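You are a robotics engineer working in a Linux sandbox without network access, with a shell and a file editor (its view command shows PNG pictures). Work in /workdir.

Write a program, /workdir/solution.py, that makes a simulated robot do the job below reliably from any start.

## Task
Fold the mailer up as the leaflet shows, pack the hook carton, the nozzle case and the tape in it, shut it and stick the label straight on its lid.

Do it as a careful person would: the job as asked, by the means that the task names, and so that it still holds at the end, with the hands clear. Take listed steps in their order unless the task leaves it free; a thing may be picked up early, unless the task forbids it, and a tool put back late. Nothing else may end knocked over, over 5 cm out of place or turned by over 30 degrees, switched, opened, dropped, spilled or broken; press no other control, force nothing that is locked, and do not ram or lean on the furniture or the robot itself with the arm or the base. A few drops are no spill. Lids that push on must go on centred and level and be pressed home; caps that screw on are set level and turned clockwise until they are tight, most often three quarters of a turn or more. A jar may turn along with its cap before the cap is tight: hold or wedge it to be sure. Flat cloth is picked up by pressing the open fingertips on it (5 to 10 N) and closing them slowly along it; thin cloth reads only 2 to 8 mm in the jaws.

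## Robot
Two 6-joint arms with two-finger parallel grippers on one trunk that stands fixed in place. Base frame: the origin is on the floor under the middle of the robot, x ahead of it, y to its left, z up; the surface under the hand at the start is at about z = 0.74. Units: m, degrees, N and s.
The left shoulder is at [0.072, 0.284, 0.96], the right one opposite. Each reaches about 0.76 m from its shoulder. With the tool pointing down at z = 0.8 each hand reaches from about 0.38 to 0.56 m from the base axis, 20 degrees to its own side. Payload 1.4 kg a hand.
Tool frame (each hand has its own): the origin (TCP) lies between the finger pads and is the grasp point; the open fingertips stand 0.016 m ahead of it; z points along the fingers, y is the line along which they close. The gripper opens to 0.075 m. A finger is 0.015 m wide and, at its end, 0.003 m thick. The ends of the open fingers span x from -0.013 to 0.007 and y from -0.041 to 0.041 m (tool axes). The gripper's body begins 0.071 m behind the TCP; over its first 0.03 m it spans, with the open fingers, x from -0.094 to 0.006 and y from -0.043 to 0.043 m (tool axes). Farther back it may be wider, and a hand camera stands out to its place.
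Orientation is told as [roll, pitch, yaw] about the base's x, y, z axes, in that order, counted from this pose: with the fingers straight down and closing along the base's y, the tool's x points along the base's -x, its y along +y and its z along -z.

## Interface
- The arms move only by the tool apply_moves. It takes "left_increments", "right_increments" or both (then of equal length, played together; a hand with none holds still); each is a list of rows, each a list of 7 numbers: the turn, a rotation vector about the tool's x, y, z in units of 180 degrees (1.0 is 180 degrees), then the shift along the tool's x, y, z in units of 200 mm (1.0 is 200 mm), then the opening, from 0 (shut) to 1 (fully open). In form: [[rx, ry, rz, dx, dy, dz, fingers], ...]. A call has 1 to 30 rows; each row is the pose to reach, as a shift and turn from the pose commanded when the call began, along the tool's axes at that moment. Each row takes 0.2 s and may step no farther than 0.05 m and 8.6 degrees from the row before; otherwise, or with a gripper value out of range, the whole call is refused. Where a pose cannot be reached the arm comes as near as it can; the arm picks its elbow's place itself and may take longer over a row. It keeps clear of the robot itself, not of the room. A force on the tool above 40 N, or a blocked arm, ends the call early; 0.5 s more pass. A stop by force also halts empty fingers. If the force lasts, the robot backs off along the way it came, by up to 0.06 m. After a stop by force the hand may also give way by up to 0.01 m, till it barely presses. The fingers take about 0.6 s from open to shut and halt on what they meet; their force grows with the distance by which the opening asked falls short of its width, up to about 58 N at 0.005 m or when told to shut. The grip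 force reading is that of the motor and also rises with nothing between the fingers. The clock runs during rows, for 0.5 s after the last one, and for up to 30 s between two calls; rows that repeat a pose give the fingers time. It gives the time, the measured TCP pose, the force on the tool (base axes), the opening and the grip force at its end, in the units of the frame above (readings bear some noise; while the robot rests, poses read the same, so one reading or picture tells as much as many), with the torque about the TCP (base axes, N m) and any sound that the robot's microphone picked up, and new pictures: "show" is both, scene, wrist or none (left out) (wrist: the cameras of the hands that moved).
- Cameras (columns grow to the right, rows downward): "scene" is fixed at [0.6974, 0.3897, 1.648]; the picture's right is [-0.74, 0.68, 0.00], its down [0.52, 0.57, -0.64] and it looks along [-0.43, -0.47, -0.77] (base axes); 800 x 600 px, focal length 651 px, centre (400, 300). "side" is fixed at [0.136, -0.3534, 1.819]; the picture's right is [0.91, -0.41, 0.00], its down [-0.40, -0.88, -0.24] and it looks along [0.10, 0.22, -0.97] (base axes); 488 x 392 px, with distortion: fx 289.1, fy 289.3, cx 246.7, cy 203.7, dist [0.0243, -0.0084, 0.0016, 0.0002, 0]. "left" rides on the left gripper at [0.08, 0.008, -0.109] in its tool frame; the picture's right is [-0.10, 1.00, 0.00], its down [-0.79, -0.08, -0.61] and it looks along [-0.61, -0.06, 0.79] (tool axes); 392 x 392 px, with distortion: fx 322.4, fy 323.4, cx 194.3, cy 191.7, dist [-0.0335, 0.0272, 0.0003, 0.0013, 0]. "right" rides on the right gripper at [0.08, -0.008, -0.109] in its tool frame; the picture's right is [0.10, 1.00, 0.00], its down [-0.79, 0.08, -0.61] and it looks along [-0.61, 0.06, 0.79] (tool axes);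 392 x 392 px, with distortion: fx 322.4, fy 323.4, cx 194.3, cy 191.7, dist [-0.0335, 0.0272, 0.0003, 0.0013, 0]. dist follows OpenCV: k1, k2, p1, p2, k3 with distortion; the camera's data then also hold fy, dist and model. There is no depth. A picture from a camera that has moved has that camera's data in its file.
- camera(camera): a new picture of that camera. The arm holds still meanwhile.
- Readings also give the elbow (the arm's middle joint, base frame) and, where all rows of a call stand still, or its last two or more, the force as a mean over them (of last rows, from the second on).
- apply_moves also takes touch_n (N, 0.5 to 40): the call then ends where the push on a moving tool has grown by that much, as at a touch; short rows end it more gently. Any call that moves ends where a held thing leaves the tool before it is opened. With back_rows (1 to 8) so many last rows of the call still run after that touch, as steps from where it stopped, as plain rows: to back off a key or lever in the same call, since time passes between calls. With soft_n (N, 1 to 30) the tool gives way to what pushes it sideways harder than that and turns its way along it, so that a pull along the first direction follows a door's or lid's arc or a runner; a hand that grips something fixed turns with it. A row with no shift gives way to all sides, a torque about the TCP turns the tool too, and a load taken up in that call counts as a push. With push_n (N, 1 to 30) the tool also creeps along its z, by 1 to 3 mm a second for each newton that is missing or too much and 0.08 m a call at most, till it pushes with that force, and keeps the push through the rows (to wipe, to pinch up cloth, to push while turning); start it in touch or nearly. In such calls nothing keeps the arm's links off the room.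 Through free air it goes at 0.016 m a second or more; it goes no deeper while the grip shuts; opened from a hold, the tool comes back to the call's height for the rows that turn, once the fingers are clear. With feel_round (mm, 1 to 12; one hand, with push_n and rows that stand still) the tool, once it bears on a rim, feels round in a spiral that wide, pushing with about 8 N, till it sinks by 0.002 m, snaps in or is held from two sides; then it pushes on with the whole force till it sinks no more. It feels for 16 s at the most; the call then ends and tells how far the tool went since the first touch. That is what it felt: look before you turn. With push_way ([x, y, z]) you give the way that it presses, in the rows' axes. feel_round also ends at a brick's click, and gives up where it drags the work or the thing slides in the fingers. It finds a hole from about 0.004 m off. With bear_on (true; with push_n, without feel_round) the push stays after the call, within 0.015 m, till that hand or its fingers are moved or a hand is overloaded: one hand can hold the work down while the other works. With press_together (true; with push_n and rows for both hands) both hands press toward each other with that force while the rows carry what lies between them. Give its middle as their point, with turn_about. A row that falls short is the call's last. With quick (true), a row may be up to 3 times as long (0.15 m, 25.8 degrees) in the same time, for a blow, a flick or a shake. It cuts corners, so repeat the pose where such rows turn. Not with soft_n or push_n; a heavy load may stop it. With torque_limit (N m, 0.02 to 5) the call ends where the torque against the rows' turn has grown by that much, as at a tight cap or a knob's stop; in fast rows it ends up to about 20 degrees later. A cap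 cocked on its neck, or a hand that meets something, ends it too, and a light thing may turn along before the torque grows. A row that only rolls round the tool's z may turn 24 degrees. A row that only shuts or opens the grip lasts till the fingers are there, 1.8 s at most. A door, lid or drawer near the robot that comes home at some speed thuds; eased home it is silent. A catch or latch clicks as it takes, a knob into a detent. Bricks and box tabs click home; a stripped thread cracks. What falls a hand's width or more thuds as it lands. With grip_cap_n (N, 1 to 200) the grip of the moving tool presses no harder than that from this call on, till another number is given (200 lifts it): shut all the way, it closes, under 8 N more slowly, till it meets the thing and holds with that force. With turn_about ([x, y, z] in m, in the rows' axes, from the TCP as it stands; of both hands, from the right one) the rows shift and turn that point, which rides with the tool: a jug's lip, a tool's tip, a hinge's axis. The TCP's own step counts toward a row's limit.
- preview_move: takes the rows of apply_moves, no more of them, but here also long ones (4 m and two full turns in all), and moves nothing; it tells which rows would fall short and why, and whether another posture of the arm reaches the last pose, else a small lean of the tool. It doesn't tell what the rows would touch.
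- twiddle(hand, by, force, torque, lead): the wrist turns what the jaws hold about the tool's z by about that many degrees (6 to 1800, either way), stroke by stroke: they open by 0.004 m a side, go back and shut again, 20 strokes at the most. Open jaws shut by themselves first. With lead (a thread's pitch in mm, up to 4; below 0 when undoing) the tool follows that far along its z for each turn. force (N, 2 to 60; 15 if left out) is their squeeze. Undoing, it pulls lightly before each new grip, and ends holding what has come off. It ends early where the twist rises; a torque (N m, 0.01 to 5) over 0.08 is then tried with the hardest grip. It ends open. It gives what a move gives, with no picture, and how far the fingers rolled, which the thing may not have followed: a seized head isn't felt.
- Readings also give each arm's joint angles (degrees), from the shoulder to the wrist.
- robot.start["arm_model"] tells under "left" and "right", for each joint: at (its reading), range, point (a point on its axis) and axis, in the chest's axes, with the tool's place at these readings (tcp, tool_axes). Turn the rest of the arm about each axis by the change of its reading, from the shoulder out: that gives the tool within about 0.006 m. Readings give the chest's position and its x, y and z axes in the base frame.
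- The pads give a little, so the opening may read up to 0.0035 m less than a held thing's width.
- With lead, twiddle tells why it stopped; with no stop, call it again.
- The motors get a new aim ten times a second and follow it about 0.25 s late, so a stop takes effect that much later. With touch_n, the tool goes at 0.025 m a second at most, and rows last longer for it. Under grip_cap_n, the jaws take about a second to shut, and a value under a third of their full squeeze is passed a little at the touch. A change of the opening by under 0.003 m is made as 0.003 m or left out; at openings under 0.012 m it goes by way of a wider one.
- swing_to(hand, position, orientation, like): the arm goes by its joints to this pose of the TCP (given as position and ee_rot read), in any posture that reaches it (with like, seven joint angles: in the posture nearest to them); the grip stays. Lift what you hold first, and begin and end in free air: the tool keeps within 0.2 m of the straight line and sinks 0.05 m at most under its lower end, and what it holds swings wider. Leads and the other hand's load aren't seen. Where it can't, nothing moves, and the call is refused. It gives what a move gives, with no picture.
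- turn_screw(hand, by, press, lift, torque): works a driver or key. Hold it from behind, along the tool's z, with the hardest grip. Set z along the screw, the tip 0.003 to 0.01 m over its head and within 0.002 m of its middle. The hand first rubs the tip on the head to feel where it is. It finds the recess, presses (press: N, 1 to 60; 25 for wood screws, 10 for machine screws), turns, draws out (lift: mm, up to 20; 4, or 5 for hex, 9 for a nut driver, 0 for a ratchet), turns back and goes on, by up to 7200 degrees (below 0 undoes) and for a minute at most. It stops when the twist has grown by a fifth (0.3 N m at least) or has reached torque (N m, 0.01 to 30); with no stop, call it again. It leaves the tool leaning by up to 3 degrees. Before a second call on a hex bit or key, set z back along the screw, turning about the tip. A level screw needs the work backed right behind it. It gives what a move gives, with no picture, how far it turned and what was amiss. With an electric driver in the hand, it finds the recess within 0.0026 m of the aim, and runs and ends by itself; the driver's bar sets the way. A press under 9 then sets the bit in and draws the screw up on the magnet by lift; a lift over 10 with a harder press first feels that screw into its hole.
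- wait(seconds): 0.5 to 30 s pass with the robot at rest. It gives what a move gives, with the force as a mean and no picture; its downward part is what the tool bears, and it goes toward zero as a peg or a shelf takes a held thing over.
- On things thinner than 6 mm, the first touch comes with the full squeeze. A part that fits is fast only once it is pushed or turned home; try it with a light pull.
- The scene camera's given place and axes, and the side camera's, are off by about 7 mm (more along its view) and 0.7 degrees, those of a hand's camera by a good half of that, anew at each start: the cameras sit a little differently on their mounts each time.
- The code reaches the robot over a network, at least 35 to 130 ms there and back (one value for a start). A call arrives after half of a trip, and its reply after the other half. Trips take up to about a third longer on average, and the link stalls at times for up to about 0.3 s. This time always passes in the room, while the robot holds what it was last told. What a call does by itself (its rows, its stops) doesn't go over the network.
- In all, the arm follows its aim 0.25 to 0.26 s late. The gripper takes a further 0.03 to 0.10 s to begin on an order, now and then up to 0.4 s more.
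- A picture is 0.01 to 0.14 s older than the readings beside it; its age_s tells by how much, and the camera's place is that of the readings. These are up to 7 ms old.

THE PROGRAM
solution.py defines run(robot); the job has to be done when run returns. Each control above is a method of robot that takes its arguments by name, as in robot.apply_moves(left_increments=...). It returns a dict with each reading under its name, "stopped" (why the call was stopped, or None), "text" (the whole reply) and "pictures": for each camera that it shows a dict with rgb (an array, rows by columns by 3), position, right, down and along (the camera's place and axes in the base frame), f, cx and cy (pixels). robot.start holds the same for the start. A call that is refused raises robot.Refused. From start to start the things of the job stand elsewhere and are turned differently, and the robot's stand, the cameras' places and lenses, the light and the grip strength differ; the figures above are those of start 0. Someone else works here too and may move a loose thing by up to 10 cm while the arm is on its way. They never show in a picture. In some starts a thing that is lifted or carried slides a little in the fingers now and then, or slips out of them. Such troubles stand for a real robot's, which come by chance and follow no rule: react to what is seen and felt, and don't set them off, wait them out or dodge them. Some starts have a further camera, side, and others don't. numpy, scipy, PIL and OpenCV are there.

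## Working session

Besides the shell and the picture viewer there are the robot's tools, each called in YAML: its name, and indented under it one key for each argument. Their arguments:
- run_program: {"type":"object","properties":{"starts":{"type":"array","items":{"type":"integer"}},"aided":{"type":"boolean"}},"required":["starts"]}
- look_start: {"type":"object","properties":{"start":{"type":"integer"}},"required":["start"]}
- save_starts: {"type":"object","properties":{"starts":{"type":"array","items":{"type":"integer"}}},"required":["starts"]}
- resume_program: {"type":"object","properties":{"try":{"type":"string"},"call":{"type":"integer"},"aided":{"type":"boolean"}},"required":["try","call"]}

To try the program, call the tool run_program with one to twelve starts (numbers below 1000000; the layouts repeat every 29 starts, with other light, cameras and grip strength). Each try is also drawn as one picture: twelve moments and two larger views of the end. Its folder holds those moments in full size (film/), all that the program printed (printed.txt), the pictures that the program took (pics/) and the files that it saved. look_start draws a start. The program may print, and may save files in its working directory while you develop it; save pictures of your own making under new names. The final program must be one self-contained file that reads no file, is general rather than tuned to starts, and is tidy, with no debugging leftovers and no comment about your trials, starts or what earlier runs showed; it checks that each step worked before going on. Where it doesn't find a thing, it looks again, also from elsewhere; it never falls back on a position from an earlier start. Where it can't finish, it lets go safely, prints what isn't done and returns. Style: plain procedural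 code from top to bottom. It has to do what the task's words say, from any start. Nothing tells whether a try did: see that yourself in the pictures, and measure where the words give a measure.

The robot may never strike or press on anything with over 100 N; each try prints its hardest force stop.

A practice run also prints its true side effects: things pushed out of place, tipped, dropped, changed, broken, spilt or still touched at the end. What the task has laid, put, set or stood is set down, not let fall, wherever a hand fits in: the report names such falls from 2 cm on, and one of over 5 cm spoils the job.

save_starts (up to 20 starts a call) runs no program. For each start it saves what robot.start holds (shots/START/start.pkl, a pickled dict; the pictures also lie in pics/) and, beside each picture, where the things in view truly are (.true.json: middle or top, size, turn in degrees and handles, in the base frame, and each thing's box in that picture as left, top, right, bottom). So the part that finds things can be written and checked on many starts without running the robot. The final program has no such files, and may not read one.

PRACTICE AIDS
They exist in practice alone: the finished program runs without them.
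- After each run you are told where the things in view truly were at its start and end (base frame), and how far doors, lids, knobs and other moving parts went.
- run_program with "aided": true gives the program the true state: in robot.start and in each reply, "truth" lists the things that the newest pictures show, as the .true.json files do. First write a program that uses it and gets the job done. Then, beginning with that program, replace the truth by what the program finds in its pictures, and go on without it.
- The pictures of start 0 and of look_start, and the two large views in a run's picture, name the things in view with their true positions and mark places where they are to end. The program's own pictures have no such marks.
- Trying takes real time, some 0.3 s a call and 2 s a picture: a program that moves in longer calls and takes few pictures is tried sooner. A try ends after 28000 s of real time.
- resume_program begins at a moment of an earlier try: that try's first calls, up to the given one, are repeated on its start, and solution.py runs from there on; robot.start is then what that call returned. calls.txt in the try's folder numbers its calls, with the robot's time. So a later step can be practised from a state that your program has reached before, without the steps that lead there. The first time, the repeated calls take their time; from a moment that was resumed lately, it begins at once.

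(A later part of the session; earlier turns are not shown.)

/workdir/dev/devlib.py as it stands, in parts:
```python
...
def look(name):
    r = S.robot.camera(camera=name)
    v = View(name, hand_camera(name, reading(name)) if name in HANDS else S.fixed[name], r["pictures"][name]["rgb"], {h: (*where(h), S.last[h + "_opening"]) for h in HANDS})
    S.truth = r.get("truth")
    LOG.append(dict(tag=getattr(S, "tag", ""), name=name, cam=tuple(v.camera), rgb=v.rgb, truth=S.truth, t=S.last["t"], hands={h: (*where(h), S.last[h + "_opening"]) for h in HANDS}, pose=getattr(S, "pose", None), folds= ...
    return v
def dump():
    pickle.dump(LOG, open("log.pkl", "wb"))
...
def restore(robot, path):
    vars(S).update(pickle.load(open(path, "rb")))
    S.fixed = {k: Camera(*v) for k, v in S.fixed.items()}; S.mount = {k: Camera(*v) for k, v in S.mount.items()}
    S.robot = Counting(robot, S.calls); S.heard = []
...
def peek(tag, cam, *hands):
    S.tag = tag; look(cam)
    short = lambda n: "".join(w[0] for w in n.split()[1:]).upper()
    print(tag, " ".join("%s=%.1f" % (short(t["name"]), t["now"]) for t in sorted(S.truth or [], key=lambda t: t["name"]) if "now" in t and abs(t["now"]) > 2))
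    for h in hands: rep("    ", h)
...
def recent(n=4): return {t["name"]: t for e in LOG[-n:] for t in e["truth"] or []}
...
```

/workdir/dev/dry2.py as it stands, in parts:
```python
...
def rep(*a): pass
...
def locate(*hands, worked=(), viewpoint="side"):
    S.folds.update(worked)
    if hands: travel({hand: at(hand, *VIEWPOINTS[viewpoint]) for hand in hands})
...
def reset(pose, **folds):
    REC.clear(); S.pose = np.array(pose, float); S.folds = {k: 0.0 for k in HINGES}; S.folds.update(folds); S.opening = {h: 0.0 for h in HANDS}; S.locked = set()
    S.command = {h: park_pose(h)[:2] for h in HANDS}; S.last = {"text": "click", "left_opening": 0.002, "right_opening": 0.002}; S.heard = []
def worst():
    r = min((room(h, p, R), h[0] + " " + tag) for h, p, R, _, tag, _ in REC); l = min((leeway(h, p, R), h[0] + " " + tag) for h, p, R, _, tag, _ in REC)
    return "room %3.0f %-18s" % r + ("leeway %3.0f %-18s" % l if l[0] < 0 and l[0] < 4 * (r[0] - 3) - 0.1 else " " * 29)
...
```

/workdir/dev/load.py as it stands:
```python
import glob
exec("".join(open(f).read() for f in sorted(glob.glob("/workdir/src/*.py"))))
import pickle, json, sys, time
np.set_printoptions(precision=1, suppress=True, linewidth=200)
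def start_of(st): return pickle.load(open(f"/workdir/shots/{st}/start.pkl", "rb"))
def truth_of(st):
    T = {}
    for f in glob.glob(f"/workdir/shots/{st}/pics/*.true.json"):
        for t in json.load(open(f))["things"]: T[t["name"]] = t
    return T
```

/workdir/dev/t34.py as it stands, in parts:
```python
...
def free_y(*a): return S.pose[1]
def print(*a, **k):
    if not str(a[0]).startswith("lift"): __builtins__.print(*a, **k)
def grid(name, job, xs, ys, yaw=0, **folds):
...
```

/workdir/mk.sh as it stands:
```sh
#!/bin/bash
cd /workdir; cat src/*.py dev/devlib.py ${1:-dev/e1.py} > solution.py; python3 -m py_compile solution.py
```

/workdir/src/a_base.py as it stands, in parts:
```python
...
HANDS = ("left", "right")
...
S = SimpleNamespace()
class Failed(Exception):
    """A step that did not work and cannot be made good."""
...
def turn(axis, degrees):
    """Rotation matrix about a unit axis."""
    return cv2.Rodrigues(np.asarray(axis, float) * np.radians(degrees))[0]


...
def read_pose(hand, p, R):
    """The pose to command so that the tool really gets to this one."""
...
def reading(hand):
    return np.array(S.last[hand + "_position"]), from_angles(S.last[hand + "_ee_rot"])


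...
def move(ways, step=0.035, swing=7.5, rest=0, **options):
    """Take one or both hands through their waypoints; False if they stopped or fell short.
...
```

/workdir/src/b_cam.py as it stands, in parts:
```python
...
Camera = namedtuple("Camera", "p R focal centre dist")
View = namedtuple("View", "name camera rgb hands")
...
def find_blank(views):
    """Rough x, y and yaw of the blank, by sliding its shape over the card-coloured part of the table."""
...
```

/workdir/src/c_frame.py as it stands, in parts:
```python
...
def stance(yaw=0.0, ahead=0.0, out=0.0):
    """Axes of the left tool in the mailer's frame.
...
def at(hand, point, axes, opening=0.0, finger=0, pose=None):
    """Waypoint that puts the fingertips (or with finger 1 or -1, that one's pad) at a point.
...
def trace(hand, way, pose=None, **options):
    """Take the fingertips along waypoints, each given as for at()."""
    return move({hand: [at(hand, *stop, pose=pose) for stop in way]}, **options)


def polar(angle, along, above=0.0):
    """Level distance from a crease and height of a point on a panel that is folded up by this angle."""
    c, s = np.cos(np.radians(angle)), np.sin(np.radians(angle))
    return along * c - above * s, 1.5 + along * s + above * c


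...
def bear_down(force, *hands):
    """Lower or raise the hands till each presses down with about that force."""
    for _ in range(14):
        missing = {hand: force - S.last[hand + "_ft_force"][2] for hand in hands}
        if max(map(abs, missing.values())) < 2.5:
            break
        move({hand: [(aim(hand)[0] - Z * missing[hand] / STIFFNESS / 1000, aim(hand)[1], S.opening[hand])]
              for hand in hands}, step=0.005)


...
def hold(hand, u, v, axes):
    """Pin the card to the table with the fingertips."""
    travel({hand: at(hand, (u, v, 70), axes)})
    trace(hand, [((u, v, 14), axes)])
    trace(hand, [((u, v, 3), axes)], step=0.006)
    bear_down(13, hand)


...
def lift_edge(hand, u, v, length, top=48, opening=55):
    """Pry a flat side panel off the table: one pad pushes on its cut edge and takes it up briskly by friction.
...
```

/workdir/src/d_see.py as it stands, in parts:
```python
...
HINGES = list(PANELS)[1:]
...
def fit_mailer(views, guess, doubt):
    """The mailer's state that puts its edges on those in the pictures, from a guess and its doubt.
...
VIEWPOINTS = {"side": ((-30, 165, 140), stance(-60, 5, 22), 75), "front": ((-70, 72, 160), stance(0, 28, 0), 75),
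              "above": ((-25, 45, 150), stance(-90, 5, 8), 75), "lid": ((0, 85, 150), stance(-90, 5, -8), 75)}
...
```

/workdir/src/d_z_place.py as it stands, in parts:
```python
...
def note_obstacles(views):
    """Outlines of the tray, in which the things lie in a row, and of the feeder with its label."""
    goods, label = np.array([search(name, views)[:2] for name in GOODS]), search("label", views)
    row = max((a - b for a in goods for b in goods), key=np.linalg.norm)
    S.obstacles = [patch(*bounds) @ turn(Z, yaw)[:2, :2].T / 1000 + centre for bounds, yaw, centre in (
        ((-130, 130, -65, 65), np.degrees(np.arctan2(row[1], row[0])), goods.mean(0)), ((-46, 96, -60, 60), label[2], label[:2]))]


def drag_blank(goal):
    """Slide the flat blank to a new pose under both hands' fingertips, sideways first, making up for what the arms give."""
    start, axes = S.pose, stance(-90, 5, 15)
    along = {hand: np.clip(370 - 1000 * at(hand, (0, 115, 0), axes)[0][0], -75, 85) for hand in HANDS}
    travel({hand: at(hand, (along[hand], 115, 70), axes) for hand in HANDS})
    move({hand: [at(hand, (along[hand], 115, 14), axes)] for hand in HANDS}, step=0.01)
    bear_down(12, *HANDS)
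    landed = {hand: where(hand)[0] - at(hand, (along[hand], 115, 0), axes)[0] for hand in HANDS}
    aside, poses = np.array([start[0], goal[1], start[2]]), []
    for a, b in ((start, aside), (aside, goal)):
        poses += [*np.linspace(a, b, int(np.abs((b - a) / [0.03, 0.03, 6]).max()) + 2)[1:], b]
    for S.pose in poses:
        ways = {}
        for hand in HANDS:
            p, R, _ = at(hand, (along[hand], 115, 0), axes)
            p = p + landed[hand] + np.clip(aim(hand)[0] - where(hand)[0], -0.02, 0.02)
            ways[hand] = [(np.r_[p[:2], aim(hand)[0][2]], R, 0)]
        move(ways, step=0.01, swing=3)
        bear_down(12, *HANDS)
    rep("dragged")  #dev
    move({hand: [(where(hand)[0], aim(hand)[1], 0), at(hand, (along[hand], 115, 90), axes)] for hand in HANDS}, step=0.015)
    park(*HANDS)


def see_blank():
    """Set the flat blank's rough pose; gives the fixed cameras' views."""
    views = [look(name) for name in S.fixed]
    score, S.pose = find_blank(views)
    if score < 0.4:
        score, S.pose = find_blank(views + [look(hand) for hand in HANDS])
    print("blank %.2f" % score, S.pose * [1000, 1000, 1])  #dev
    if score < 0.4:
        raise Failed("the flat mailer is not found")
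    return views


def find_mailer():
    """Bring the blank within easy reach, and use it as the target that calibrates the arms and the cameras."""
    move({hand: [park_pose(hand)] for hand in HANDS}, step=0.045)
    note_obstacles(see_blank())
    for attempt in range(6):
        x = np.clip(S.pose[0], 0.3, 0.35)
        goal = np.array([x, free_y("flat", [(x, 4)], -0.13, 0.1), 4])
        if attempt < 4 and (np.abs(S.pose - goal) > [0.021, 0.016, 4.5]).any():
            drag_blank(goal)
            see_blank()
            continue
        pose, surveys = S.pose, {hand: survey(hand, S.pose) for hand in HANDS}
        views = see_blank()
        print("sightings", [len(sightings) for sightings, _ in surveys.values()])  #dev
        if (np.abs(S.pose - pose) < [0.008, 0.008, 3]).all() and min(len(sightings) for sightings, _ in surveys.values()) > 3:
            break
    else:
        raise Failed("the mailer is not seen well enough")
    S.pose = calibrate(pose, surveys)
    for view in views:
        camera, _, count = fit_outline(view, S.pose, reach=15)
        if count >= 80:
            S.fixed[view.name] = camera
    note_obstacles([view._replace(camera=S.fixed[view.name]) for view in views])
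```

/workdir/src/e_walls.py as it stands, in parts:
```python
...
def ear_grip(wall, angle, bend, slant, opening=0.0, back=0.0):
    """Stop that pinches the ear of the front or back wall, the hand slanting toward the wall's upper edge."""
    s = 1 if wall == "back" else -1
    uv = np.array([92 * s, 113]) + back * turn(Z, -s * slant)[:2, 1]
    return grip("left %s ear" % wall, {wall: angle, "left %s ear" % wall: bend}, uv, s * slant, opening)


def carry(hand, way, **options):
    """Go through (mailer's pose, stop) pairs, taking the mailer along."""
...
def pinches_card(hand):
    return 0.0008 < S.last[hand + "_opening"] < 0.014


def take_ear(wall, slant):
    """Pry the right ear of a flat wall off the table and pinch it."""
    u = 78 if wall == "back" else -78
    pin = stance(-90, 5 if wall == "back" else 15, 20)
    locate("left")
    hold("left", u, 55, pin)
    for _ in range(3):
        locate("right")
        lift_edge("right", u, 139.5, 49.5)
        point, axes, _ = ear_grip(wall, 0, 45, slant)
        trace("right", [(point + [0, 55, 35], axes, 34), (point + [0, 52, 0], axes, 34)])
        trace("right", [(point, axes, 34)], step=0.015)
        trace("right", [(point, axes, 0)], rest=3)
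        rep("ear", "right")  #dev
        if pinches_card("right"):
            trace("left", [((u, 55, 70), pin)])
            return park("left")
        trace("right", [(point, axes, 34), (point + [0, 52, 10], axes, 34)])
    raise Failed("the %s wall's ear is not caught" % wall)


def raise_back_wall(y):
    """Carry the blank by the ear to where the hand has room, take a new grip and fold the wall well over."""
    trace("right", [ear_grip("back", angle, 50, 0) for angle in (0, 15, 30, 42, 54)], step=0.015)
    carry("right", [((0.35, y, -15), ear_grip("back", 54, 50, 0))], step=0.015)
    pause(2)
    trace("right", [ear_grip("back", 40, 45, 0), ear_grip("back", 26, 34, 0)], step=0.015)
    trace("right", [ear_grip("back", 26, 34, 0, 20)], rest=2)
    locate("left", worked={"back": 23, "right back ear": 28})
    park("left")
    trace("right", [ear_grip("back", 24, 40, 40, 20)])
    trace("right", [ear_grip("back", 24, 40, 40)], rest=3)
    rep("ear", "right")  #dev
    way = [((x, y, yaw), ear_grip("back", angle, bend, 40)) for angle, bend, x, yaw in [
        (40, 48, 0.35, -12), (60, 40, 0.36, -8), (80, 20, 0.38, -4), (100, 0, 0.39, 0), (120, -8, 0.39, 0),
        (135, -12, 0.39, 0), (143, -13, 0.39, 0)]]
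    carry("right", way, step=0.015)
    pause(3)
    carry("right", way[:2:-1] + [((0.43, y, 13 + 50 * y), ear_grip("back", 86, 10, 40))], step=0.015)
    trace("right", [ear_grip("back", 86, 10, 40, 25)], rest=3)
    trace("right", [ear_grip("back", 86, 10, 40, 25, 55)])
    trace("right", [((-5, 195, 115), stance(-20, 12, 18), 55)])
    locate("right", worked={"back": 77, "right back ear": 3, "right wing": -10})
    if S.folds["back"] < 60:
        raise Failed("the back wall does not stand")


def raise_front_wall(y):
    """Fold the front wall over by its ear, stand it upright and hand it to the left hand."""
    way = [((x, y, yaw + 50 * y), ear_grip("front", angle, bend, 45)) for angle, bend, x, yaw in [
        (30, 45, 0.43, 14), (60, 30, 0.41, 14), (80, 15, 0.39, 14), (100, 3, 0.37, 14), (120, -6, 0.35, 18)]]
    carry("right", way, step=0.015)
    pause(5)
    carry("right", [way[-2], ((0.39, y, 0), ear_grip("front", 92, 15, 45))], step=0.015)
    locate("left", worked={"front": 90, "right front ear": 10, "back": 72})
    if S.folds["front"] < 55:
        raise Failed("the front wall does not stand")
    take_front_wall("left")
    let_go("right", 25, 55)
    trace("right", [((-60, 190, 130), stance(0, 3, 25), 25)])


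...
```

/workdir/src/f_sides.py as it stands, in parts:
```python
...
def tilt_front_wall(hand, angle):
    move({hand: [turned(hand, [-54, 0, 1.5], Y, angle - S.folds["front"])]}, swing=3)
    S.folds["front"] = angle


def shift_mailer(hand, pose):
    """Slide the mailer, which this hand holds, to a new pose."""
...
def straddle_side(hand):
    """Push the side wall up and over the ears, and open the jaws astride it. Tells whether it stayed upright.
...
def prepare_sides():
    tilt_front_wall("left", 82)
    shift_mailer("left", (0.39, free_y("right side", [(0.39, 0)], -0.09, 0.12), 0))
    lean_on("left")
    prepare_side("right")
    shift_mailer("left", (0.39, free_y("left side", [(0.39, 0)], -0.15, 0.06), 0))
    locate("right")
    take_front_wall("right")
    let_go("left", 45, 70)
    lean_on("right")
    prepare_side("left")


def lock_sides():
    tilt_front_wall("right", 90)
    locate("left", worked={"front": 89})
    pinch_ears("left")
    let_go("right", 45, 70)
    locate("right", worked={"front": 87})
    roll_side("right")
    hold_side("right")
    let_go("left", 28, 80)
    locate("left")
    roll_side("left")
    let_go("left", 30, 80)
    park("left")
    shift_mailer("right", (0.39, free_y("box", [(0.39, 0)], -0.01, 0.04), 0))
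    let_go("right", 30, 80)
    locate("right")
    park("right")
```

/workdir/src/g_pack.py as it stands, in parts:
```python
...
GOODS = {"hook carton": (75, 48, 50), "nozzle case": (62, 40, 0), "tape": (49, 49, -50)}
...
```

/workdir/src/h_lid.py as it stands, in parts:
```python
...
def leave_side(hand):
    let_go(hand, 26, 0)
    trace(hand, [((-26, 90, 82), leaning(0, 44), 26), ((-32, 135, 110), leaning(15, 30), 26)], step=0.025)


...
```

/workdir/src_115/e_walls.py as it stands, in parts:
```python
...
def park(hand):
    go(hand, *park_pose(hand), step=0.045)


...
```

```bash
cd /workdir && python3 - <<'E'
import re
def sub(f, a, b, n=1):
    s=open(f).read(); assert s.count(a)>=1, (f,a); assert n!=1 or s.count(a)==1,(f,a,s.count(a)); open(f,'w').write(s.replace(a,b))
f='src/d_z_place.py'
sub(f,'''    along = {hand: np.clip(370 - 1000 * at(hand, (0, 115, 0), axes)[0][0], -75, 85) for hand in HANDS}
''','''    nearest = max(0.37, S.edge + 0.03 + max(0, start[0] - goal[0]))
    along = {hand: np.clip(1000 * (nearest - at(hand, (0, 115, 0), axes)[0][0]), -75, 85) for hand in HANDS}
''')
sub(f,'''    if score < 0.4:
        score, S.pose = find_blank(views + [look(hand) for hand in HANDS])
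''','''    if score < 0.4 * len(views):
        score, S.pose = find_blank(views + [look(hand) for hand in HANDS])
''')
sub(f,'''    if score < 0.4:
        raise Failed("the flat mailer is not found")
    return views

''','''    if score < 0.4 * len(views):
        raise Failed("the flat mailer is not found")
    return views


def note_edge():
    """The table is only known to reach as near to the robot as the blank lay at first: nothing is pressed nearer."""
    pictures = S.robot.start["pictures"]
    _, first = find_blank([View(name, camera, pictures[name]["rgb"], {}) for name, camera in S.fixed.items()])
    S.edge = min(first[0] - 0.12, 0.352)
    S.home = max(0.39, S.edge + 0.072)

''')
sub(f,'''    note_obstacles(see_blank())
    for attempt in range(6):
        x = np.clip(S.pose[0], 0.3, 0.35)
''','''    note_obstacles(see_blank())
    note_edge()
    for attempt in range(6):
        x = max(np.clip(S.pose[0], 0.3, 0.35), S.edge + 0.03)
''')
sub(f,'''    note_obstacles([view._replace(camera=S.fixed[view.name]) for view in views])
''','''    note_obstacles([view._replace(camera=S.fixed[view.name]) for view in views])
    note_edge()
''')
f='src/c_frame.py'
sub(f,'''            break
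        move({hand: [(aim''','''            break
        if min(map(tip_height, hands)) < -15:
            raise Failed("there is no table under the hand")
        move({hand: [(aim''')
f='src/e_walls.py'
sub(f,'''    u = 78 if wall == "back" else -78
    pin = stance(-90, 5 if wall == "back" else 15, 20)
    locate("left")
    hold("left", u, 55, pin)
    for _ in range(3):
        locate("right")
        lift_edge("right", u, 139.5, 49.5)
        point, axes, _ = ear_grip(wall, 0, 45, slant)
        trace("right", [(point + [0, 55, 35], axes, 34), (point + [0, 52, 0], axes, 34)])
        trace("right", [(point, axes, 34)], step=0.015)
        trace("right", [(point, axes, 0)], rest=3)
        rep("ear", "right")  #dev
        if pinches_card("right"):
            trace("left", [((u, 55, 70), pin)])
            return park("left")
        trace("right", [(point, axes, 34), (point + [0, 52, 10], axes, 34)])
''','''    u, ear = 78 if wall == "back" else -78, "right %s ear" % wall
    pin = stance(-90, 5 if wall == "back" else 15, 20)
    point, axes, _ = ear_grip(wall, 0, 45, slant)
    locate("left")
    hold("left", u, 55, pin)
    locate("right")
    for _ in range(3):
        if S.folds[ear] < 14:
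            lift_edge("right", u, 139.5, 49.5)
        higher = max(3, polar(S.folds[ear], 49.5)[1] - point[2])
        trace("right", [(point + [0, 55, 35], axes, 34), (point + [0, 52, higher], axes, 34)])
        if trace("right", [(point + [0, 26, higher], axes, 34), (point + [0, 0, 3], axes, 34)], step=0.013):
            trace("right", [(point, axes, 0)], rest=3)
            rep("ear", "right")  #dev
            if pinches_card("right"):
                trace("left", [((u, 55, 70), pin)])
                return park("left")
        trace("right", [(point + [0, 12, 5], axes, 34), (point + [0, 52, 10], axes, 34)])
        locate("right", worked={ear: 22})
''')
sub(f,'''    carry("right", way[:2:-1] + [((0.43, y, 13 + 50 * y), ear_grip("back", 86, 10, 40))], step=0.015)
''','''    carry("right", way[:2:-1] + [((max(0.43, S.edge + 0.105), y, 13 + 50 * y), ear_grip("back", 86, 10, 40))], step=0.015)
''')
sub(f,'''((0.39, y, 0), ear_grip("front", 92, 15, 45))''','''((S.home, y, 0), ear_grip("front", 92, 15, 45))''')
f='src/f_sides.py'
sub(f,'''    shift_mailer("left", (0.39, free_y("right side", [(0.39, 0)], -0.09, 0.12), 0))
''','''    shift_mailer("left", (S.home, free_y("right side", [(S.home, 0)], -0.09, 0.12), 0))
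''')
sub(f,'''    shift_mailer("left", (0.39, free_y("left side", [(0.39, 0)], -0.15, 0.06), 0))
''','''    shift_mailer("left", (S.home, free_y("left side", [(S.home, 0)], -0.15, 0.06), 0))
''')
sub(f,'''    tilt_front_wall("right", 90)
    locate("left", worked={"front": 89})
''','''    tilt_front_wall("right", 87)
    locate("left", worked={"front": 87})
''')
sub(f,'''    locate("right", worked={"front": 87})
''','''    locate("right", worked={"front": 88})
''')
E
cat > dev/t37.py <<'E'
exec(open("/workdir/dev/t34.py").read().split('if __name__')[0])
for edge in (0.2,0.335,0.352):
    S.edge=edge; S.home=max(0.39,edge+0.072)
    grid("back %.3f"%edge, lambda: raise_back_wall(S.pose[1]), (0.35,), (-0.11,-0.07,0,0.09), 4)
    grid("front", lambda: raise_front_wall(S.pose[1]), (max(0.43,edge+0.105),), (-0.11,-0.07,0,0.09), 10)
S.edge=0.352
for y in (-0.15,-0.05,0.05,0.15):
  for yaw in (-20,0,20):
    reset((0.475,y,yaw)); drag_blank(np.array([0.382,y*0.6,4])); print(y,yaw,worst())
E
python3 dev/t37.py; python3 dev/lay.py | sed -n '10p;17p;15p;23p'; grep -c . /dev/null; python3 - <<'E'
import pickle,glob
for r in sorted(glob.glob('/workdir/runs/12[04]_*/log.pkl')):
    print(r[14:26], sorted({e['name'] for e in pickle.load(open(r,'rb'))})[2:], end='; ')
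E
```

```text
9 x 0.46 y -0.05 yaw +4 label [ 96 415] -6 items [  65 -279] [  78 -358] [  92 -437] ['scene', 'right', 'left', 'side']
14 x 0.42 y +0.05 yaw +1 label [ 30 380] +2 items [ 143 -418] [ 107 -346] [  70 -275] ['scene', 'right', 'left', 'side']
16 x 0.47 y +0.00 yaw -5 label [ 35 355] +12 items [  55 -280] [  58 -360] [  61 -440] ['scene', 'right', 'left', 'side']
22 x 0.43 y +0.07 yaw +5 label [ 15 397] -10 items [ 180 -308] [ 120 -361] [  60 -414] ['scene', 'right', 'left', 'side']
0
120_start30/ ['scene', 'side']; 120_start33/ ['scene', 'side']; 120_start37/ ['scene', 'side']; 120_start39/ ['scene', 'side']; 120_start41/ ['scene', 'side']; 120_start50/ ['scene', 'side']; 124_start29/ ['scene', 'side']; 124_start31/ ['scene', 'side']; 124_start32/ ['scene', 'side']; 124_start34/ ['scene', 'side']; 124_start35/ ['scene', 'side']; 124_start36/ ['scene', 'side']; 124_start38/ ['side']; 124_start40/ ['scene', 'side']; 124_start42/ ['scene', 'side']; 124_start43/ ['scene', 'side']; Traceback (most recent call last):
  File "/workdir/dev/t37.py", line 1, in <module>
    exec(open("/workdir/dev/t34.py").read().split('if __name__')[0])
    ~~~~^^^^^^^^^^^^^^^^^^^^^^^^^^^^^^^^^^^^^^^^^^^^^^^^^^^^^^^^^^^^
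  File "<string>", line 1
    exec(open("/workdir/dev/dry2.py").read().split('
                                                   ^
SyntaxError: unterminated string literal (detected at line 1)
```

```bash
cd /workdir && sed -i '1s/.*/exec(open("\/workdir\/dev\/t34.py").read().rsplit("if __name__",1)[0])/' dev/t37.py && python3 dev/t37.py
```

```text
back 0.200
  0.350  -1  rcarry:6             10  rcarry:6             12  rcarry:6             15  lraise_back_wall:8  
front
  0.430  17  rcarry:6             17  rcarry:6             17  rcarry:6             16  rcarry:6            
back 0.335
  0.350  -1  rcarry:6             10  rcarry:6             12  rcarry:6             15  lraise_back_wall:8  
front
  0.440  17  lraise_front_wall:7  17  rcarry:6             17  rcarry:6             16  rcarry:6            
back 0.352
  0.350  -1  rcarry:6             10  rcarry:6             12  rcarry:6              1  rraise_back_wall:19 
front
  0.457  17  lraise_front_wall:7  17  lraise_front_wall:7  17  rcarry:6             16  rcarry:6            
-0.15 -20 room  15 l drag_blank:22                                
-0.15 0 room  15 l drag_blank:22                                
-0.15 20 room  10 r drag_blank:5                                 
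-0.05 -20 room  15 l drag_blank:22                                
-0.05 0 room  15 l drag_blank:22                                
-0.05 20 room  15 l drag_blank:22                                
0.05 -20 room  15 l drag_blank:22                                
0.05 0 room  15 l drag_blank:22                                
0.05 20 room  15 l drag_blank:22                                
0.15 -20 room  10 l drag_blank:5                                 
0.15 0 room  15 l drag_blank:22                                
0.15 20 room  15 l drag_blank:22                                
```

```bash
cd /workdir && cat > dev/t38.py <<'E'
exec(open("/workdir/dev/load.py").read())
for run in sorted(glob.glob("/workdir/runs/124_*")):
    L=pickle.load(open(run+"/log.pkl","rb"))
    idx=[i for i,e in enumerate(L) if "fit" in e and (e["tag"]=="close:7" or e["tag"].startswith("label")) and e["name"]=="scene"]
    for i in idx:
        es=L[i:i+4]; views=[View(e["name"],Camera(*e["cam"]),e["rgb"],e["hands"]) for e in es]
        T={t["name"]:t for e in es for t in e["truth"] or []}
        e=es[0]; line=""
        for upd in ({}, {"flap":89,"left wing":89,"right wing":89}, {"flap":91,"left wing":92,"right wing":92,"back":90}):
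            folds=dict(e["folds"]); folds.update(upd); folds["lid"]=90
            doubt=np.r_[10,10,0.7,1,1,4,[0.1 if h in e["locked"] or h in upd else 8 if h=="lid" else 3 for h in HINGES]]
            guess=np.r_[e["pose"][:2]*1000,0,0,0,e["pose"][2],[folds[h] for h in HINGES]]
            st,sh=fit_mailer(views,guess,doubt); f=dict(zip(HINGES,st[6:]))
            line+=" | back %.0f lid %.0f lean %.1f sh %.2f"%(f["back"],f["lid"],f["back"]+f["lid"]-90,sh)
        print(run[-7:],e["tag"],"true",[T[n]["now"] for n in ("mailer back wall","mailer lid") if n in T],line)
E
python3 dev/t38.py
```

```text
start29 close:7 true [91.2, 91.4]  | back 91 lid 100 lean 101.2 sh 0.99 | back 91 lid 88 lean 88.8 sh 0.99 | back 90 lid 85 lean 85.0 sh 0.97
start29 label:8 true [91.1, 91.5]  | back 91 lid 101 lean 101.4 sh 0.97 | back 91 lid 84 lean 85.0 sh 0.97 | back 90 lid 79 lean 79.2 sh 0.97
start31 close:7 true [91.0, 44.5]  | back 92 lid 44 lean 45.8 sh 0.88 | back 91 lid 44 lean 45.8 sh 0.92 | back 90 lid 46 lean 45.6 sh 0.89
start32 close:7 true [91.2, 91.3]  | back 91 lid 98 lean 99.0 sh 0.98 | back 91 lid 87 lean 88.7 sh 0.98 | back 90 lid 84 lean 84.2 sh 0.96
start32 label:8 true [91.1, 91.4]  | back 91 lid 92 lean 92.5 sh 0.97 | back 91 lid 82 lean 83.8 sh 0.97 | back 90 lid 83 lean 83.1 sh 0.96
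start34 close:7 true [91.2, 90.4]  | back 90 lid 84 lean 84.0 sh 0.94 | back 91 lid 86 lean 87.3 sh 0.99 | back 90 lid 84 lean 84.3 sh 0.97
start35 close:7 true [90.5, 83.2]  | back 90 lid 100 lean 100.5 sh 0.96 | back 90 lid 84 lean 84.0 sh 0.96 | back 90 lid 84 lean 83.5 sh 0.97
start35 label:8 true [91.2, 82.6]  | back 91 lid 97 lean 98.3 sh 0.85 | back 91 lid 82 lean 82.8 sh 0.82 | back 90 lid 81 lean 80.9 sh 0.81
start36 close:7 true [91.2, 91.3]  | back 90 lid 84 lean 84.8 sh 0.95 | back 90 lid 85 lean 84.8 sh 0.96 | back 90 lid 84 lean 84.4 sh 0.98
start36 label:8 true [91.1, 91.5]  | back 91 lid 84 lean 84.7 sh 0.95 | back 91 lid 83 lean 84.2 sh 0.97 | back 90 lid 84 lean 83.8 sh 0.96
```

```bash
cd /workdir && cat > dev/e5.py <<'E'
def items(tag):
    S.tag = tag; look("scene"); T = recent(1); m = T["mailer"]; R = turn(Z, m["yaw"] + 90)[:2, :2]
    print(tag, "box", np.array(m["centre"]) * 1000, m["yaw"] + 90, "tilt", m["tilt"], *[(np.array(T[n]["centre"][:2]) - m["centre"][:2]) @ R * 1000 for n in GOODS if n in T])
_go0 = go
def go(hand, p, R, opening=None, **options):
    r = _go0(hand, p, R, opening, **options); items("go"); rep("  ", hand); return r
def run(robot):
    try:
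        restore(robot, "/workdir/runs/124_start35/ck_5.pkl")
        items("begin"); rep("  ")
        park("left"); items("parked")
        shift_mailer("right", (0.42, np.clip(S.pose[1], -0.08, -0.02), -17))
        leave_side("right"); items("left side")
    except Failed as e: print("FAILED", e)
    finally: dump()
E
./mk.sh dev/e5.py
```

```text
(no output)
```

resume_program:
  try: "124_start35"
  call: 606
  aided: true

```text
start 35: the program ran to its end; ended at 815 s after 17 calls; force stops 1, the hardest at 92 N; side effects: none; picture: runs/125_start35/film.png
truly, at the start (base frame, m): mailer middle [0.318, 0.0, 0.741], turned -71.0 degrees; hook carton middle [0.46, -0.349, 0.752], turned -102.0 degrees; mailer inside top [0.321, 0.002, 0.743], turned -71.0 degrees; nozzle case middle [0.383, -0.327, 0.752], turned -112.0 degrees; tape middle [0.306, -0.305, 0.752], turned 74.0 degrees; label middle [0.386, 0.368, 0.815], turned -116.0 degrees; mailer right inner wall middle [0.383, -0.186, 0.741], turned to 0.0 degrees (shut 90.0, open 0.0); mailer right wall top middle [0.371, -0.152, 0.741], turned to 0.0 degrees (shut 90.0, open 0.0); order tray middle [0.383, -0.327, 0.746], turned -106.0 degrees; mailer right outer wall middle [0.359, -0.118, 0.741], turned to -0.0 degrees (shut 90.0, open 0.0); mailer right front ear middle [0.275, -0.135, 0.741], turned to -0.0 degrees (shut 90.0, open 0.0); mailer left outer wall middle [0.276, 0.119, 0.741], turned to -0.0 degrees (shut 90.0, open 0.0); mailer left front ear middle [0.2, 0.08, 0.741], turned to -0.0 degrees (shut 90.0, open 0.0); mailer front wall middle [0.236, -0.028, 0.741], turned to 0.0 degrees (shut 90.0, open 0.0); mailer right back ear middle [0.436, -0.079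, 0.741], turned to 0.0 degrees (shut 90.0, open 0.0); mailer left wall top middle [0.264, 0.153, 0.741], turned to 0.0 degrees (shut 90.0, open 0.0)
truly, at the end (base frame, m): mailer middle [0.439, -0.067, 0.741], turned -108.0 degrees; hook carton middle [0.448, -0.017, 0.751], turned -17.0 degrees; mailer inside top [0.443, -0.069, 0.743], turned -108.0 degrees; nozzle case middle [0.453, -0.068, 0.751], turned 158.0 degrees; tape middle [0.432, -0.121, 0.751], turned -2.0 degrees; label middle [0.386, 0.368, 0.815], turned -116.0 degrees; mailer right wall top middle [0.412, -0.153, 0.807], turned to 83.0 degrees (shut 90.0, open 0.0); mailer right lid wing middle [0.45, -0.161, 0.862], turned to 81.3 degrees (shut 90.0, open 0.0); mailer right front ear middle [0.383, -0.144, 0.773], turned to 89.5 degrees (shut 90.0, open 0.0); mailer right outer wall middle [0.411, -0.157, 0.774], turned to 89.6 degrees (shut 90.0, open 0.0); mailer right inner wall middle [0.413, -0.15, 0.775], turned to 96.4 degrees (shut 90.0, open 0.0); mailer right back ear middle [0.441, -0.162, 0.773], turned to 89.5 degrees (shut 90.0, open 0.0); mailer front wall middle [0.387, -0.051, 0.774], turned to 89.4 degrees (shut 90.0, open 0.0); mailer tuck flap middle [0.48, -0.08, 0.921], turned to 75.7 degrees (shut 90.0, open 0.0); mailer lid middle [0.498, -0.086, 0.858], turned to -8.4 degrees (shut 90.0, open 0.0); order tray middle [0.383, -0.327, 0.746], turned -106.0 degrees
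truly, parts that move: mailer right inner wall turns from 90 (shut) to 0 (open) degrees: 0 at the start, -0.1 to 101.5 on the way, 96.4 at the end; mailer right wall top turns from 90 (shut) to 0 (open) degrees: 0 at the start, 0 to 99 on the way, 83 at the end; mailer right outer wall turns from 90 (shut) to 0 (open) degrees: -0 at the start, -0 to 90.8 on the way, 89.6 at the end; mailer right front ear turns from 90 (shut) to 0 (open) degrees: -0 at the start, -0 to 139.1 on the way, 89.5 at the end; mailer left outer wall turns from 90 (shut) to 0 (open) degrees: -0 at the start, -0 to 90.4 on the way, 89.6 at the end; mailer left front ear turns from 90 (shut) to 0 (open) degrees: -0 at the start, -0 to 141.8 on the way, 89.5 at the end; mailer front wall turns from 90 (shut) to 0 (open) degrees: 0 at the start, -0.3 to 111.9 on the way, 89.4 at the end; mailer right back ear turns from 90 (shut) to 0 (open) degrees: 0 at the start, -12.5 to 133.7 on the way, 89.5 at the end
```

```bash
cd /workdir; cat runs/125_start35/out.txt | cut -c1-170; grep -n -B3 -A4 "STOP" runs/124_start35/out.txt | cut -c1-220; grep -c STOP runs/124_*/out.txt; grep -n -i "stop" runs/124_start35/calls.txt | head
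```

```text
begin box [419. -64. 741.] 1.0 tilt 0 [-4.1 51.1] [14.1  4.8] [  9.1 -52.2]
   l tip [-69.2  72.  155.9] lag [-0.  -0.9 -4.1] rot [ 0.1  0.2 -0.1] F [ 1.  -0.8 -1.5] op 75.0 
   r tip [-25.5 -91.2  35.6] lag [36.9 16.9 23.5] rot [ 4.2 -8.8 -1.4] F [-1.5  1.4 17. ] op 8.7 
parked box [419. -64. 741.] 1.0 tilt 0 [-4.1 51.1] [14.1  4.8] [  9.1 -52.2]
go box [420. -64. 741.] 1.0 tilt 0 [-5.1 52.1] [14.1  4.8] [  8.1 -52.1]
   r tip [-20.2 -90.1  39.5] lag [5.2 0.9 4. ] rot [ 0.2 -1.1 -0.4] F [-4.4 -0.1  8.6] op 8.7 
go box [439. -68. 742.] -17.0 tilt 0 [-7.3 51.1] [13.4  4.1] [  8.8 -52.7]
   r tip [-28.5 -81.2  40.8] lag [ 6.4 -2.2  5.2] rot [-0.9 -1.5 -0.7] F [-0.9 -3.7  8.6] op 8.7 
go box [439. -68. 742.] -17.0 tilt 0 [-6.3 51.4] [13.4  4.1] [  8.8 -52.7]
   r tip [-17.2 -92.2  41.4] lag [ 1.4 -1.2  0.6] rot [-0.2 -0.1 -0.3] F [-1.7 -5.2  6.5] op 8.7 
go box [439. -68. 742.] -17.0 tilt 0 [-6.3 51.4] [13.4  4.1] [  9.8 -52.4]
   r tip [-16.6 -92.4  41.7] lag [ 0.7 -0.2  0.4] rot [ 0.   0.1 -0.4] F [-1.5 -1.3  2. ] op 8.7 
go box [439. -67. 741.] -17.0 tilt 0 [-6.  50.4] [13.7  3.1] [  8.8 -52.7]
   r tip [-16.9 -94.   40.6] lag [ 0.3 -1.7 -0.7] rot [-0.5 -0.  -0.4] F [0.3 0.4 3.4] op 25.8 
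go box [439. -67. 741.] -17.0 tilt 0 [-6.  50.4] [13.7  3.1] [  8.8 -52.7]
   r tip [-16.9 -94.   40.6] lag [ 0.3 -1.7 -0.7] rot [-0.5 -0.  -0.4] F [-0.2  0.4  3. ] op 25.8 
left side box [439. -67. 741.] -18.0 tilt 0 [-6.9 50.3] [13.6  3.4] [ 10.  -53.5]
42-prepare_side:7 c243 t308 (376 18 1) moved -0 0 -0 err [-1.3  0.3 -0.6] tilt 0.4 sh 0.91 back=62/62 RBE=77
43-prepare_side:7 c255 t326 (376 18 1) moved -0 0 -0 err [-1.4  0.3 -0.7] tilt 0.5 sh 0.94 back=62/62 RFE=79/80
44-prepare_side:14 c271 t347 (376 17 1) moved -0 -0 -0 err [-1.  -0.3 -0.7] tilt 0.3 sh 0.95 RO=38/43 RT=15/7
45:STOP out of reach
46-SHORT out of reach ['left hand out of reach, approached as far as the arm can: row 7 (row 7: the arm would meet the other arm; short by 0.013 m and 0.0 degrees)']
47-prepare_sides:6 c279 t353 (389 -61 1) moved -1 19 1 err [-1.4 -0.8 -0.6] tilt 0.2 sh 0.94 RT=10/6
48-lean r tip [-62.6 -62.2  45.1] lag [21.5 15.3 10.3] rot [ 3.8 -4.6  0.6] F [-1.5 -0.3 19.5] op 2.5 
49-prepare_side:2 c291 t366 (389 -61 1) moved 1 -0 0 err [-1.8 -1.1 -0.3] tilt 0.5 sh 0.94 front=83/83
--
63-SOUND heard: click, click
64-lean r tip [  5.2 -91.1  18.5] lag [39.8 18.5 24.3] rot [ 4.3 -9.5 -1.4] F [-0.2 -1.4 13.2] op 8.7 
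65-lock_sides:9 c408 t522 (383 -52 3) moved -7 9 2 err [-1.4 -4.  -0.2] tilt 1.8 sh 0.93 LBE=86 LT=23/11 LI=1/9
66:STOP stopped in row 14 (left hand): the force on the tool passed its limit 
67-SHORT stopped in row 14 (left hand): the force on the tool passed its limit at 92 N (the readings are from after the stop); the commanded pose is now the measured one []
68-astride l tip [-6.7 75.8 56.3] lag [ 3.3 -1.2 -1.7] rot [ 0.3 -0.5  0.1] F [ 2.3 -2.1  0.3] op 69.7 
69-squeezed l tip [-2.6 84.7 23.9] lag [ 5.4 -5.3 -0.1] rot [-0.3 -1.1 -0.3] F [-2.6  1.   2.3] op 8.4 
70-SOUND heard: click, click
runs/124_start29/out.txt:0
runs/124_start31/out.txt:1
runs/124_start32/out.txt:0
runs/124_start34/out.txt:0
runs/124_start35/out.txt:2
runs/124_start36/out.txt:0
runs/124_start38/out.txt:6
runs/124_start40/out.txt:0
runs/124_start42/out.txt:1
runs/124_start43/out.txt:0
```

```bash
cd /workdir && sed -n '398,420p' runs/124_start35/calls.txt | cut -c1-200; sed -n '56,75p' runs/124_start35/out.txt | cut -c1-200; grep -h "lock_sides:9\|^lean r" runs/124_*/out.txt | grep -B1 "lock_sides:9" | grep -v "^--" | cut -c1-150; python3 - <<'E'
import pickle,numpy as np
L=pickle.load(open('/workdir/runs/124_start35/log.pkl','rb'))
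for i,e in enumerate(L):
    if e['tag']=='lock_sides:9':
        T={t['name']:t for t in e['truth'] or []}
        print(i,e['name'],T.get('mailer',{}).get('centre'),T.get('mailer',{}).get('tilt'),{k[7:]:t['now'] for k,t in T.items() if 'left' in k and 'now' in t}, np.round(e['fit'][:6],1))
E
```

```text
398 511.9 s apply_moves
399 513.5 s apply_moves
400 515.4 s apply_moves
401 516.4 s apply_moves
402 517.7 s apply_moves
403 518.9 s apply_moves
404 521.9 s apply_moves
405 521.9 s camera
406 522.0 s camera
407 522.0 s camera
408 522.1 s camera
409 526.3 s apply_moves
410 530.5 s apply_moves
411 532.6 s apply_moves
412 533.8 s apply_moves
413 534.8 s apply_moves
414 536.1 s apply_moves
415 537.5 s apply_moves
416 538.8 s apply_moves
417 540.4 s apply_moves
418 541.2 s apply_moves
419 542.5 s apply_moves
420 543.7 s apply_moves
lock_sides:2 c359 t466 (391 -62 1) moved 0 0 -0 err [-1.5 -1.1 -0.7] tilt 0.2 sh 0.96 front=89/89 LFE=80/84 LT=20/12 LI=1/9
pinch_ears:18 c369 t476 (391 -61 1) moved 0 1 0 err [-1.3 -0.7 -0.3] tilt 0.1 sh 0.91 back=76/76 LBE=83/84 LO=34/37 LT=25/12 LI=2/9
pinch_ears:29 c377 t482 (390 -61 1) moved -0 -0 -0 err [-1.5 -1.  -0.3] tilt 0.4 sh 0.97 back=87 LFE=91/92 LBE=91/92 LO=30/31 LT=20/12 LI=1/9 RO=40/36
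lean l tip [ 1.1 89.5  3.5] lag [ 26.1 -19.9  18.7] rot [-4.3 -6.7  1.1] F [ 0.1 -2.1 20.4] op 2.2 
lock_sides:5 c387 t491 (390 -62 1) moved 0 -0 -0 err [-1.6 -1.  -0.5] tilt 0.3 sh 0.94 front=88/90 LT=20/11 LI=1/9 RO=36
astride r tip [ -8.3 -74.6  59.3] lag [1.7 2.4 1.3] rot [ 0.4 -0.5 -0.2] F [-1.1 -0.4  3.4] op 66.9 
squeezed r tip [ -5.  -89.1  24.9] lag [3.  0.9 0.9] rot [-0.1 -0.7 -0.3] F [-3.1 -2.3  2.7] op 8.7 
SOUND heard: click, click
lean r tip [  5.2 -91.1  18.5] lag [39.8 18.5 24.3] rot [ 4.3 -9.5 -1.4] F [-0.2 -1.4 13.2] op 8.7 
lock_sides:9 c408 t522 (383 -52 3) moved -7 9 2 err [-1.4 -4.  -0.2] tilt 1.8 sh 0.93 LBE=86 LT=23/11 LI=1/9
STOP stopped in row 14 (left hand): the force on the tool passed its limit 
SHORT stopped in row 14 (left hand): the force on the tool passed its limit at 92 N (the readings are from after the stop); the commanded pose is now the measured one []
astride l tip [-6.7 75.8 56.3] lag [ 3.3 -1.2 -1.7] rot [ 0.3 -0.5  0.1] F [ 2.3 -2.1  0.3] op 69.7 
squeezed l tip [-2.6 84.7 23.9] lag [ 5.4 -5.3 -0.1] rot [-0.3 -1.1 -0.3] F [-2.6  1.   2.3] op 8.4 
SOUND heard: click, click
lock_sides:15 c432 t556 (398 -20 -2) moved 8 -10 -2 err [-0.  -0.2 -0.5] tilt 0.5 sh 0.98 
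CK 3 call 433 t 559.4 wall 1472
search hook carton 0.80
close look 0.89 [-3. -2.  0.]
  spot error [-4.5 -1.8] 2
lean r tip [  1.1 -90.9  16.7] lag [46.4 10.3 26.8] rot [  2.7 -11.   -1.2] F [-0.8  0.5 18.2] op 8.5 
lock_sides:9 c390 t498 (395 -126 0) moved -1 -1 -0 err [-0.1 -0.7  0.1] tilt 0.2 sh 0.94 LFE=87 LO=30
lean r tip [ -2.  -91.9  16.5] lag [50.7  9.4 28.4] rot [  2.4 -11.9  -1.2] F [ 1.5  2.3 15.9] op 8.5 
lock_sides:9 c347 t473 (387 -151 -1) moved -2 -1 -0 err [-0.6 -2.2 -0.2] tilt 0.4 sh 0.97 LFE=86 LBE=84 LO=29
lean r tip [ -1.1 -90.4  17.4] lag [54.6 24.3 31.9] rot [  5.2 -12.9  -0.9] F [ 7.3  3.2 11.4] op 8.5 
lock_sides:9 c337 t423 (403 -69 2) moved 2 0 1 err [-0.2 -1.7 -0.1] tilt 0.8 sh 0.94 LFE=86 LBE=85 LO=30
lean r tip [  2.3 -92.3  17.3] lag [41.2 18.3 26.4] rot [  4.1 -10.2  -1.5] F [ 2.9  1.5 12.8] op 8.9 
lock_sides:9 c399 t529 (396 -17 -1) moved 1 -1 -0 err [-1.4 -2.  -0.6] tilt 0.4 sh 0.93 LFE=87 LBE=89 LO=29
lean r tip [  5.2 -91.1  18.5] lag [39.8 18.5 24.3] rot [ 4.3 -9.5 -1.4] F [-0.2 -1.4 13.2] op 8.7 
lock_sides:9 c408 t522 (383 -52 3) moved -7 9 2 err [-1.4 -4.  -0.2] tilt 1.8 sh 0.93 LBE=86 LT=23/11 LI=1/9
lean r tip [  3.9 -89.6  18.1] lag [31.8 13.5 21.2] rot [ 2.8 -7.7 -0.7] F [ 3.1  0.4 12.8] op 8.6 
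lock_sides:9 c359 t454 (395 -54 1) moved 3 -0 1 err [-0.3 -1.4  0. ] tilt 1.3 sh 0.83 LFE=88 LBE=84
112 scene [0.399, -0.043, 0.745] 2 {'left inner wall': 8.8, 'left lid wing': 0.0, 'left wall top': 11.4} [ 3.83e+02 -5.25e+01  1.00e-01  1.70e+00 -6.00e-01  3.30e+00]
113 side [0.399, -0.043, 0.745] 2 {'left inner wall': 8.8, 'left lid wing': 0.0, 'left wall top': 11.4} [ 3.83e+02 -5.25e+01  1.00e-01  1.70e+00 -6.00e-01  3.30e+00]
114 left [0.399, -0.043, 0.745] 2 {'left inner wall': 8.8, 'left lid wing': 0.0, 'left wall top': 11.4} [ 3.83e+02 -5.25e+01  1.00e-01  1.70e+00 -6.00e-01  3.30e+00]
115 right [0.399, -0.043, 0.745] 2 {'left inner wall': 8.8, 'left lid wing': 0.0, 'left wall top': 11.4} [ 3.83e+02 -5.25e+01  1.00e-01  1.70e+00 -6.00e-01  3.30e+00]
```

```bash
cd /workdir && cat > dev/e5.py <<'E'
_send1 = send
def send(rows, **kw):
    if not getattr(S, "single", 0): return _send1(rows, **kw)
    for k in range(len(next(iter(rows.values())))):
        r = _send1({h: w[k:k + 1] for h, w in rows.items()}, **kw)
        if S.single == 2:
            peek("row %d" % (k + 1), "scene", *HANDS); m = recent(1).get("mailer"); print("     box", m and (m["centre"], m["tilt"])); look("side")
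        if r: return r
_trace0 = trace; NT = [0]
def trace(hand, way, pose=None, **options):
    NT[0] += 1; S.single = 2 if NT[0] == 2 else 0
    r = _trace0(hand, way, pose, **options); S.single = 0; peek("w %s" % np.round(way[-1][0]), "scene", hand)
    return r
def run(robot):
    try:
        revive(robot, "124_start35", 2, "lock_sides:9", 408)
        peek("begin", "scene", *HANDS)
        straddle_side("left")
    except Failed as e: print("FAILED", e)
    finally: dump()
E
./mk.sh dev/e5.py
```

```text
(no output)
```

resume_program:
  try: "124_start35"
  call: 408
  aided: true

```text
start 35: the program crashed; ended at 522 s after 0 calls; force stops 0; side effects: order box right side is still touched; order box right inner is still touched; picture: runs/126_start35/film.png
truly, at the start (base frame, m): mailer middle [0.318, 0.0, 0.741], turned -71.0 degrees; hook carton middle [0.46, -0.349, 0.752], turned -102.0 degrees; mailer inside top [0.321, 0.002, 0.743], turned -71.0 degrees; nozzle case middle [0.383, -0.327, 0.752], turned -112.0 degrees; tape middle [0.306, -0.305, 0.752], turned 74.0 degrees; label middle [0.386, 0.368, 0.815], turned -116.0 degrees; mailer right inner wall middle [0.383, -0.186, 0.741], turned to 0.0 degrees (shut 90.0, open 0.0); mailer right wall top middle [0.371, -0.152, 0.741], turned to 0.0 degrees (shut 90.0, open 0.0); order tray middle [0.383, -0.327, 0.746], turned -106.0 degrees; mailer right outer wall middle [0.359, -0.118, 0.741], turned to -0.0 degrees (shut 90.0, open 0.0); mailer right front ear middle [0.275, -0.135, 0.741], turned to -0.0 degrees (shut 90.0, open 0.0); mailer left outer wall middle [0.276, 0.119, 0.741], turned to -0.0 degrees (shut 90.0, open 0.0); mailer left front ear middle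 [0.2, 0.08, 0.741], turned to -0.0 degrees (shut 90.0, open 0.0); mailer front wall middle [0.236, -0.028, 0.741], turned to 0.0 degrees (shut 90.0, open 0.0); mailer right back ear middle [0.436, -0.079, 0.741], turned to 0.0 degrees (shut 90.0, open 0.0); mailer left wall top middle [0.264, 0.153, 0.741], turned to 0.0 degrees (shut 90.0, open 0.0)
truly, at the end (base frame, m): mailer middle [0.399, -0.043, 0.745], turned -87.0 degrees; hook carton middle [0.46, -0.349, 0.752], turned -102.0 degrees; mailer inside top [0.403, -0.043, 0.747], turned -87.0 degrees; nozzle case middle [0.383, -0.327, 0.752], turned -112.0 degrees; tape middle [0.306, -0.305, 0.752], turned 74.0 degrees; label middle [0.386, 0.368, 0.815], turned -116.0 degrees; mailer right inner wall middle [0.404, -0.131, 0.776], turned to 97.7 degrees (shut 90.0, open 0.0); mailer right outer wall middle [0.405, -0.138, 0.774], turned to 89.6 degrees (shut 90.0, open 0.0); mailer right back ear middle [0.436, -0.132, 0.774], turned to 89.5 degrees (shut 90.0, open 0.0); mailer right wall top middle [0.405, -0.136, 0.807], turned to 82.8 degrees (shut 90.0, open 0.0); mailer right front ear middle [0.372, -0.136, 0.774], turned to 89.5 degrees (shut 90.0, open 0.0); mailer left inner wall middle [0.389, 0.127, 0.816], turned to 8.8 degrees (shut 90.0, open 0.0); mailer left lid wing middle [0.454, 0.062, 0.866], turned to 0.0 degrees (shut 90.0, open 0.0); mailer left wall top middle [0.391, 0.106, 0.788], turned to 11.4 degrees (shut 90.0, open 0.0); mailer back wall middle [0.455, -0.041, 0.778], turned to 87.2 degrees (shut 90.0, open 0.0); mailer right lid wing middle [0.472, -0.149, 0.858], turned to -15.4 degrees (shut 90.0, open 0.0)
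truly, parts that move: mailer right inner wall turns from 90 (shut) to 0 (open) degrees: 0 at the start, -0.1 to 101.5 on the way, 97.7 at the end; mailer right wall top turns from 90 (shut) to 0 (open) degrees: 0 at the start, 0 to 99 on the way, 82.8 at the end; mailer right outer wall turns from 90 (shut) to 0 (open) degrees: -0 at the start, -0 to 90.8 on the way, 89.6 at the end; mailer right front ear turns from 90 (shut) to 0 (open) degrees: -0 at the start, -0 to 139.1 on the way, 89.5 at the end; mailer left outer wall turns from 90 (shut) to 0 (open) degrees: -0 at the start, -0 to 90.4 on the way, 31.6 at the end; mailer left front ear turns from 90 (shut) to 0 (open) degrees: -0 at the start, -0 to 141.8 on the way, 83.8 at the end; mailer front wall turns from 90 (shut) to 0 (open) degrees: 0 at the start, -0.3 to 111.9 on the way, 85 at the end; mailer right back ear turns from 90 (shut) to 0 (open) degrees: 0 at the start, -12.5 to 133.7 on the way, 89.5 at the end
Traceback (most recent call last):
  File "solution.py", line 2093, in run
    revive(robot, "124_start35", 2, "lock_sides:9", 408)
    ^^^^^^
NameError: name 'revive' is not defined
```

```bash
cd /workdir; cat runs/126_start35/out.txt | sed 's/R[A-Z]*=[0-9.]* *//g; s/  */ /g' | cut -c1-130
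```

```text
cat: runs/126_start35/out.txt: No such file or directory
```

```bash
cd /workdir && cat >> dev/devlib.py <<'E'
def revive(robot, run, ck, tag, calls):
    """State of an earlier try just after the locate with this tag."""
    restore(robot, "/workdir/runs/%s/ck_%s.pkl" % (run, ck)); S.robot.n = calls
    e = [e for e in pickle.load(open("/workdir/runs/%s/log.pkl" % run, "rb")) if e["tag"] == tag][-1]
    S.last = robot.start if "left_position" in robot.start else robot.wait(seconds=0.5)
    S.pose = e["pose"]; p, R, op = at("left", *VIEWPOINTS["side"])
    S.command = {"left": read_pose("left", p, R), "right": reading("right")}; S.opening = {"left": op, "right": 0}
    st = e["fit"]; S.pose, S.folds, S.locked = np.r_[st[:2] / 1000, st[5]], dict(zip(HINGES, st[6:])), e["locked"]
E
./mk.sh dev/e5.py
```

```text
(no output)
```

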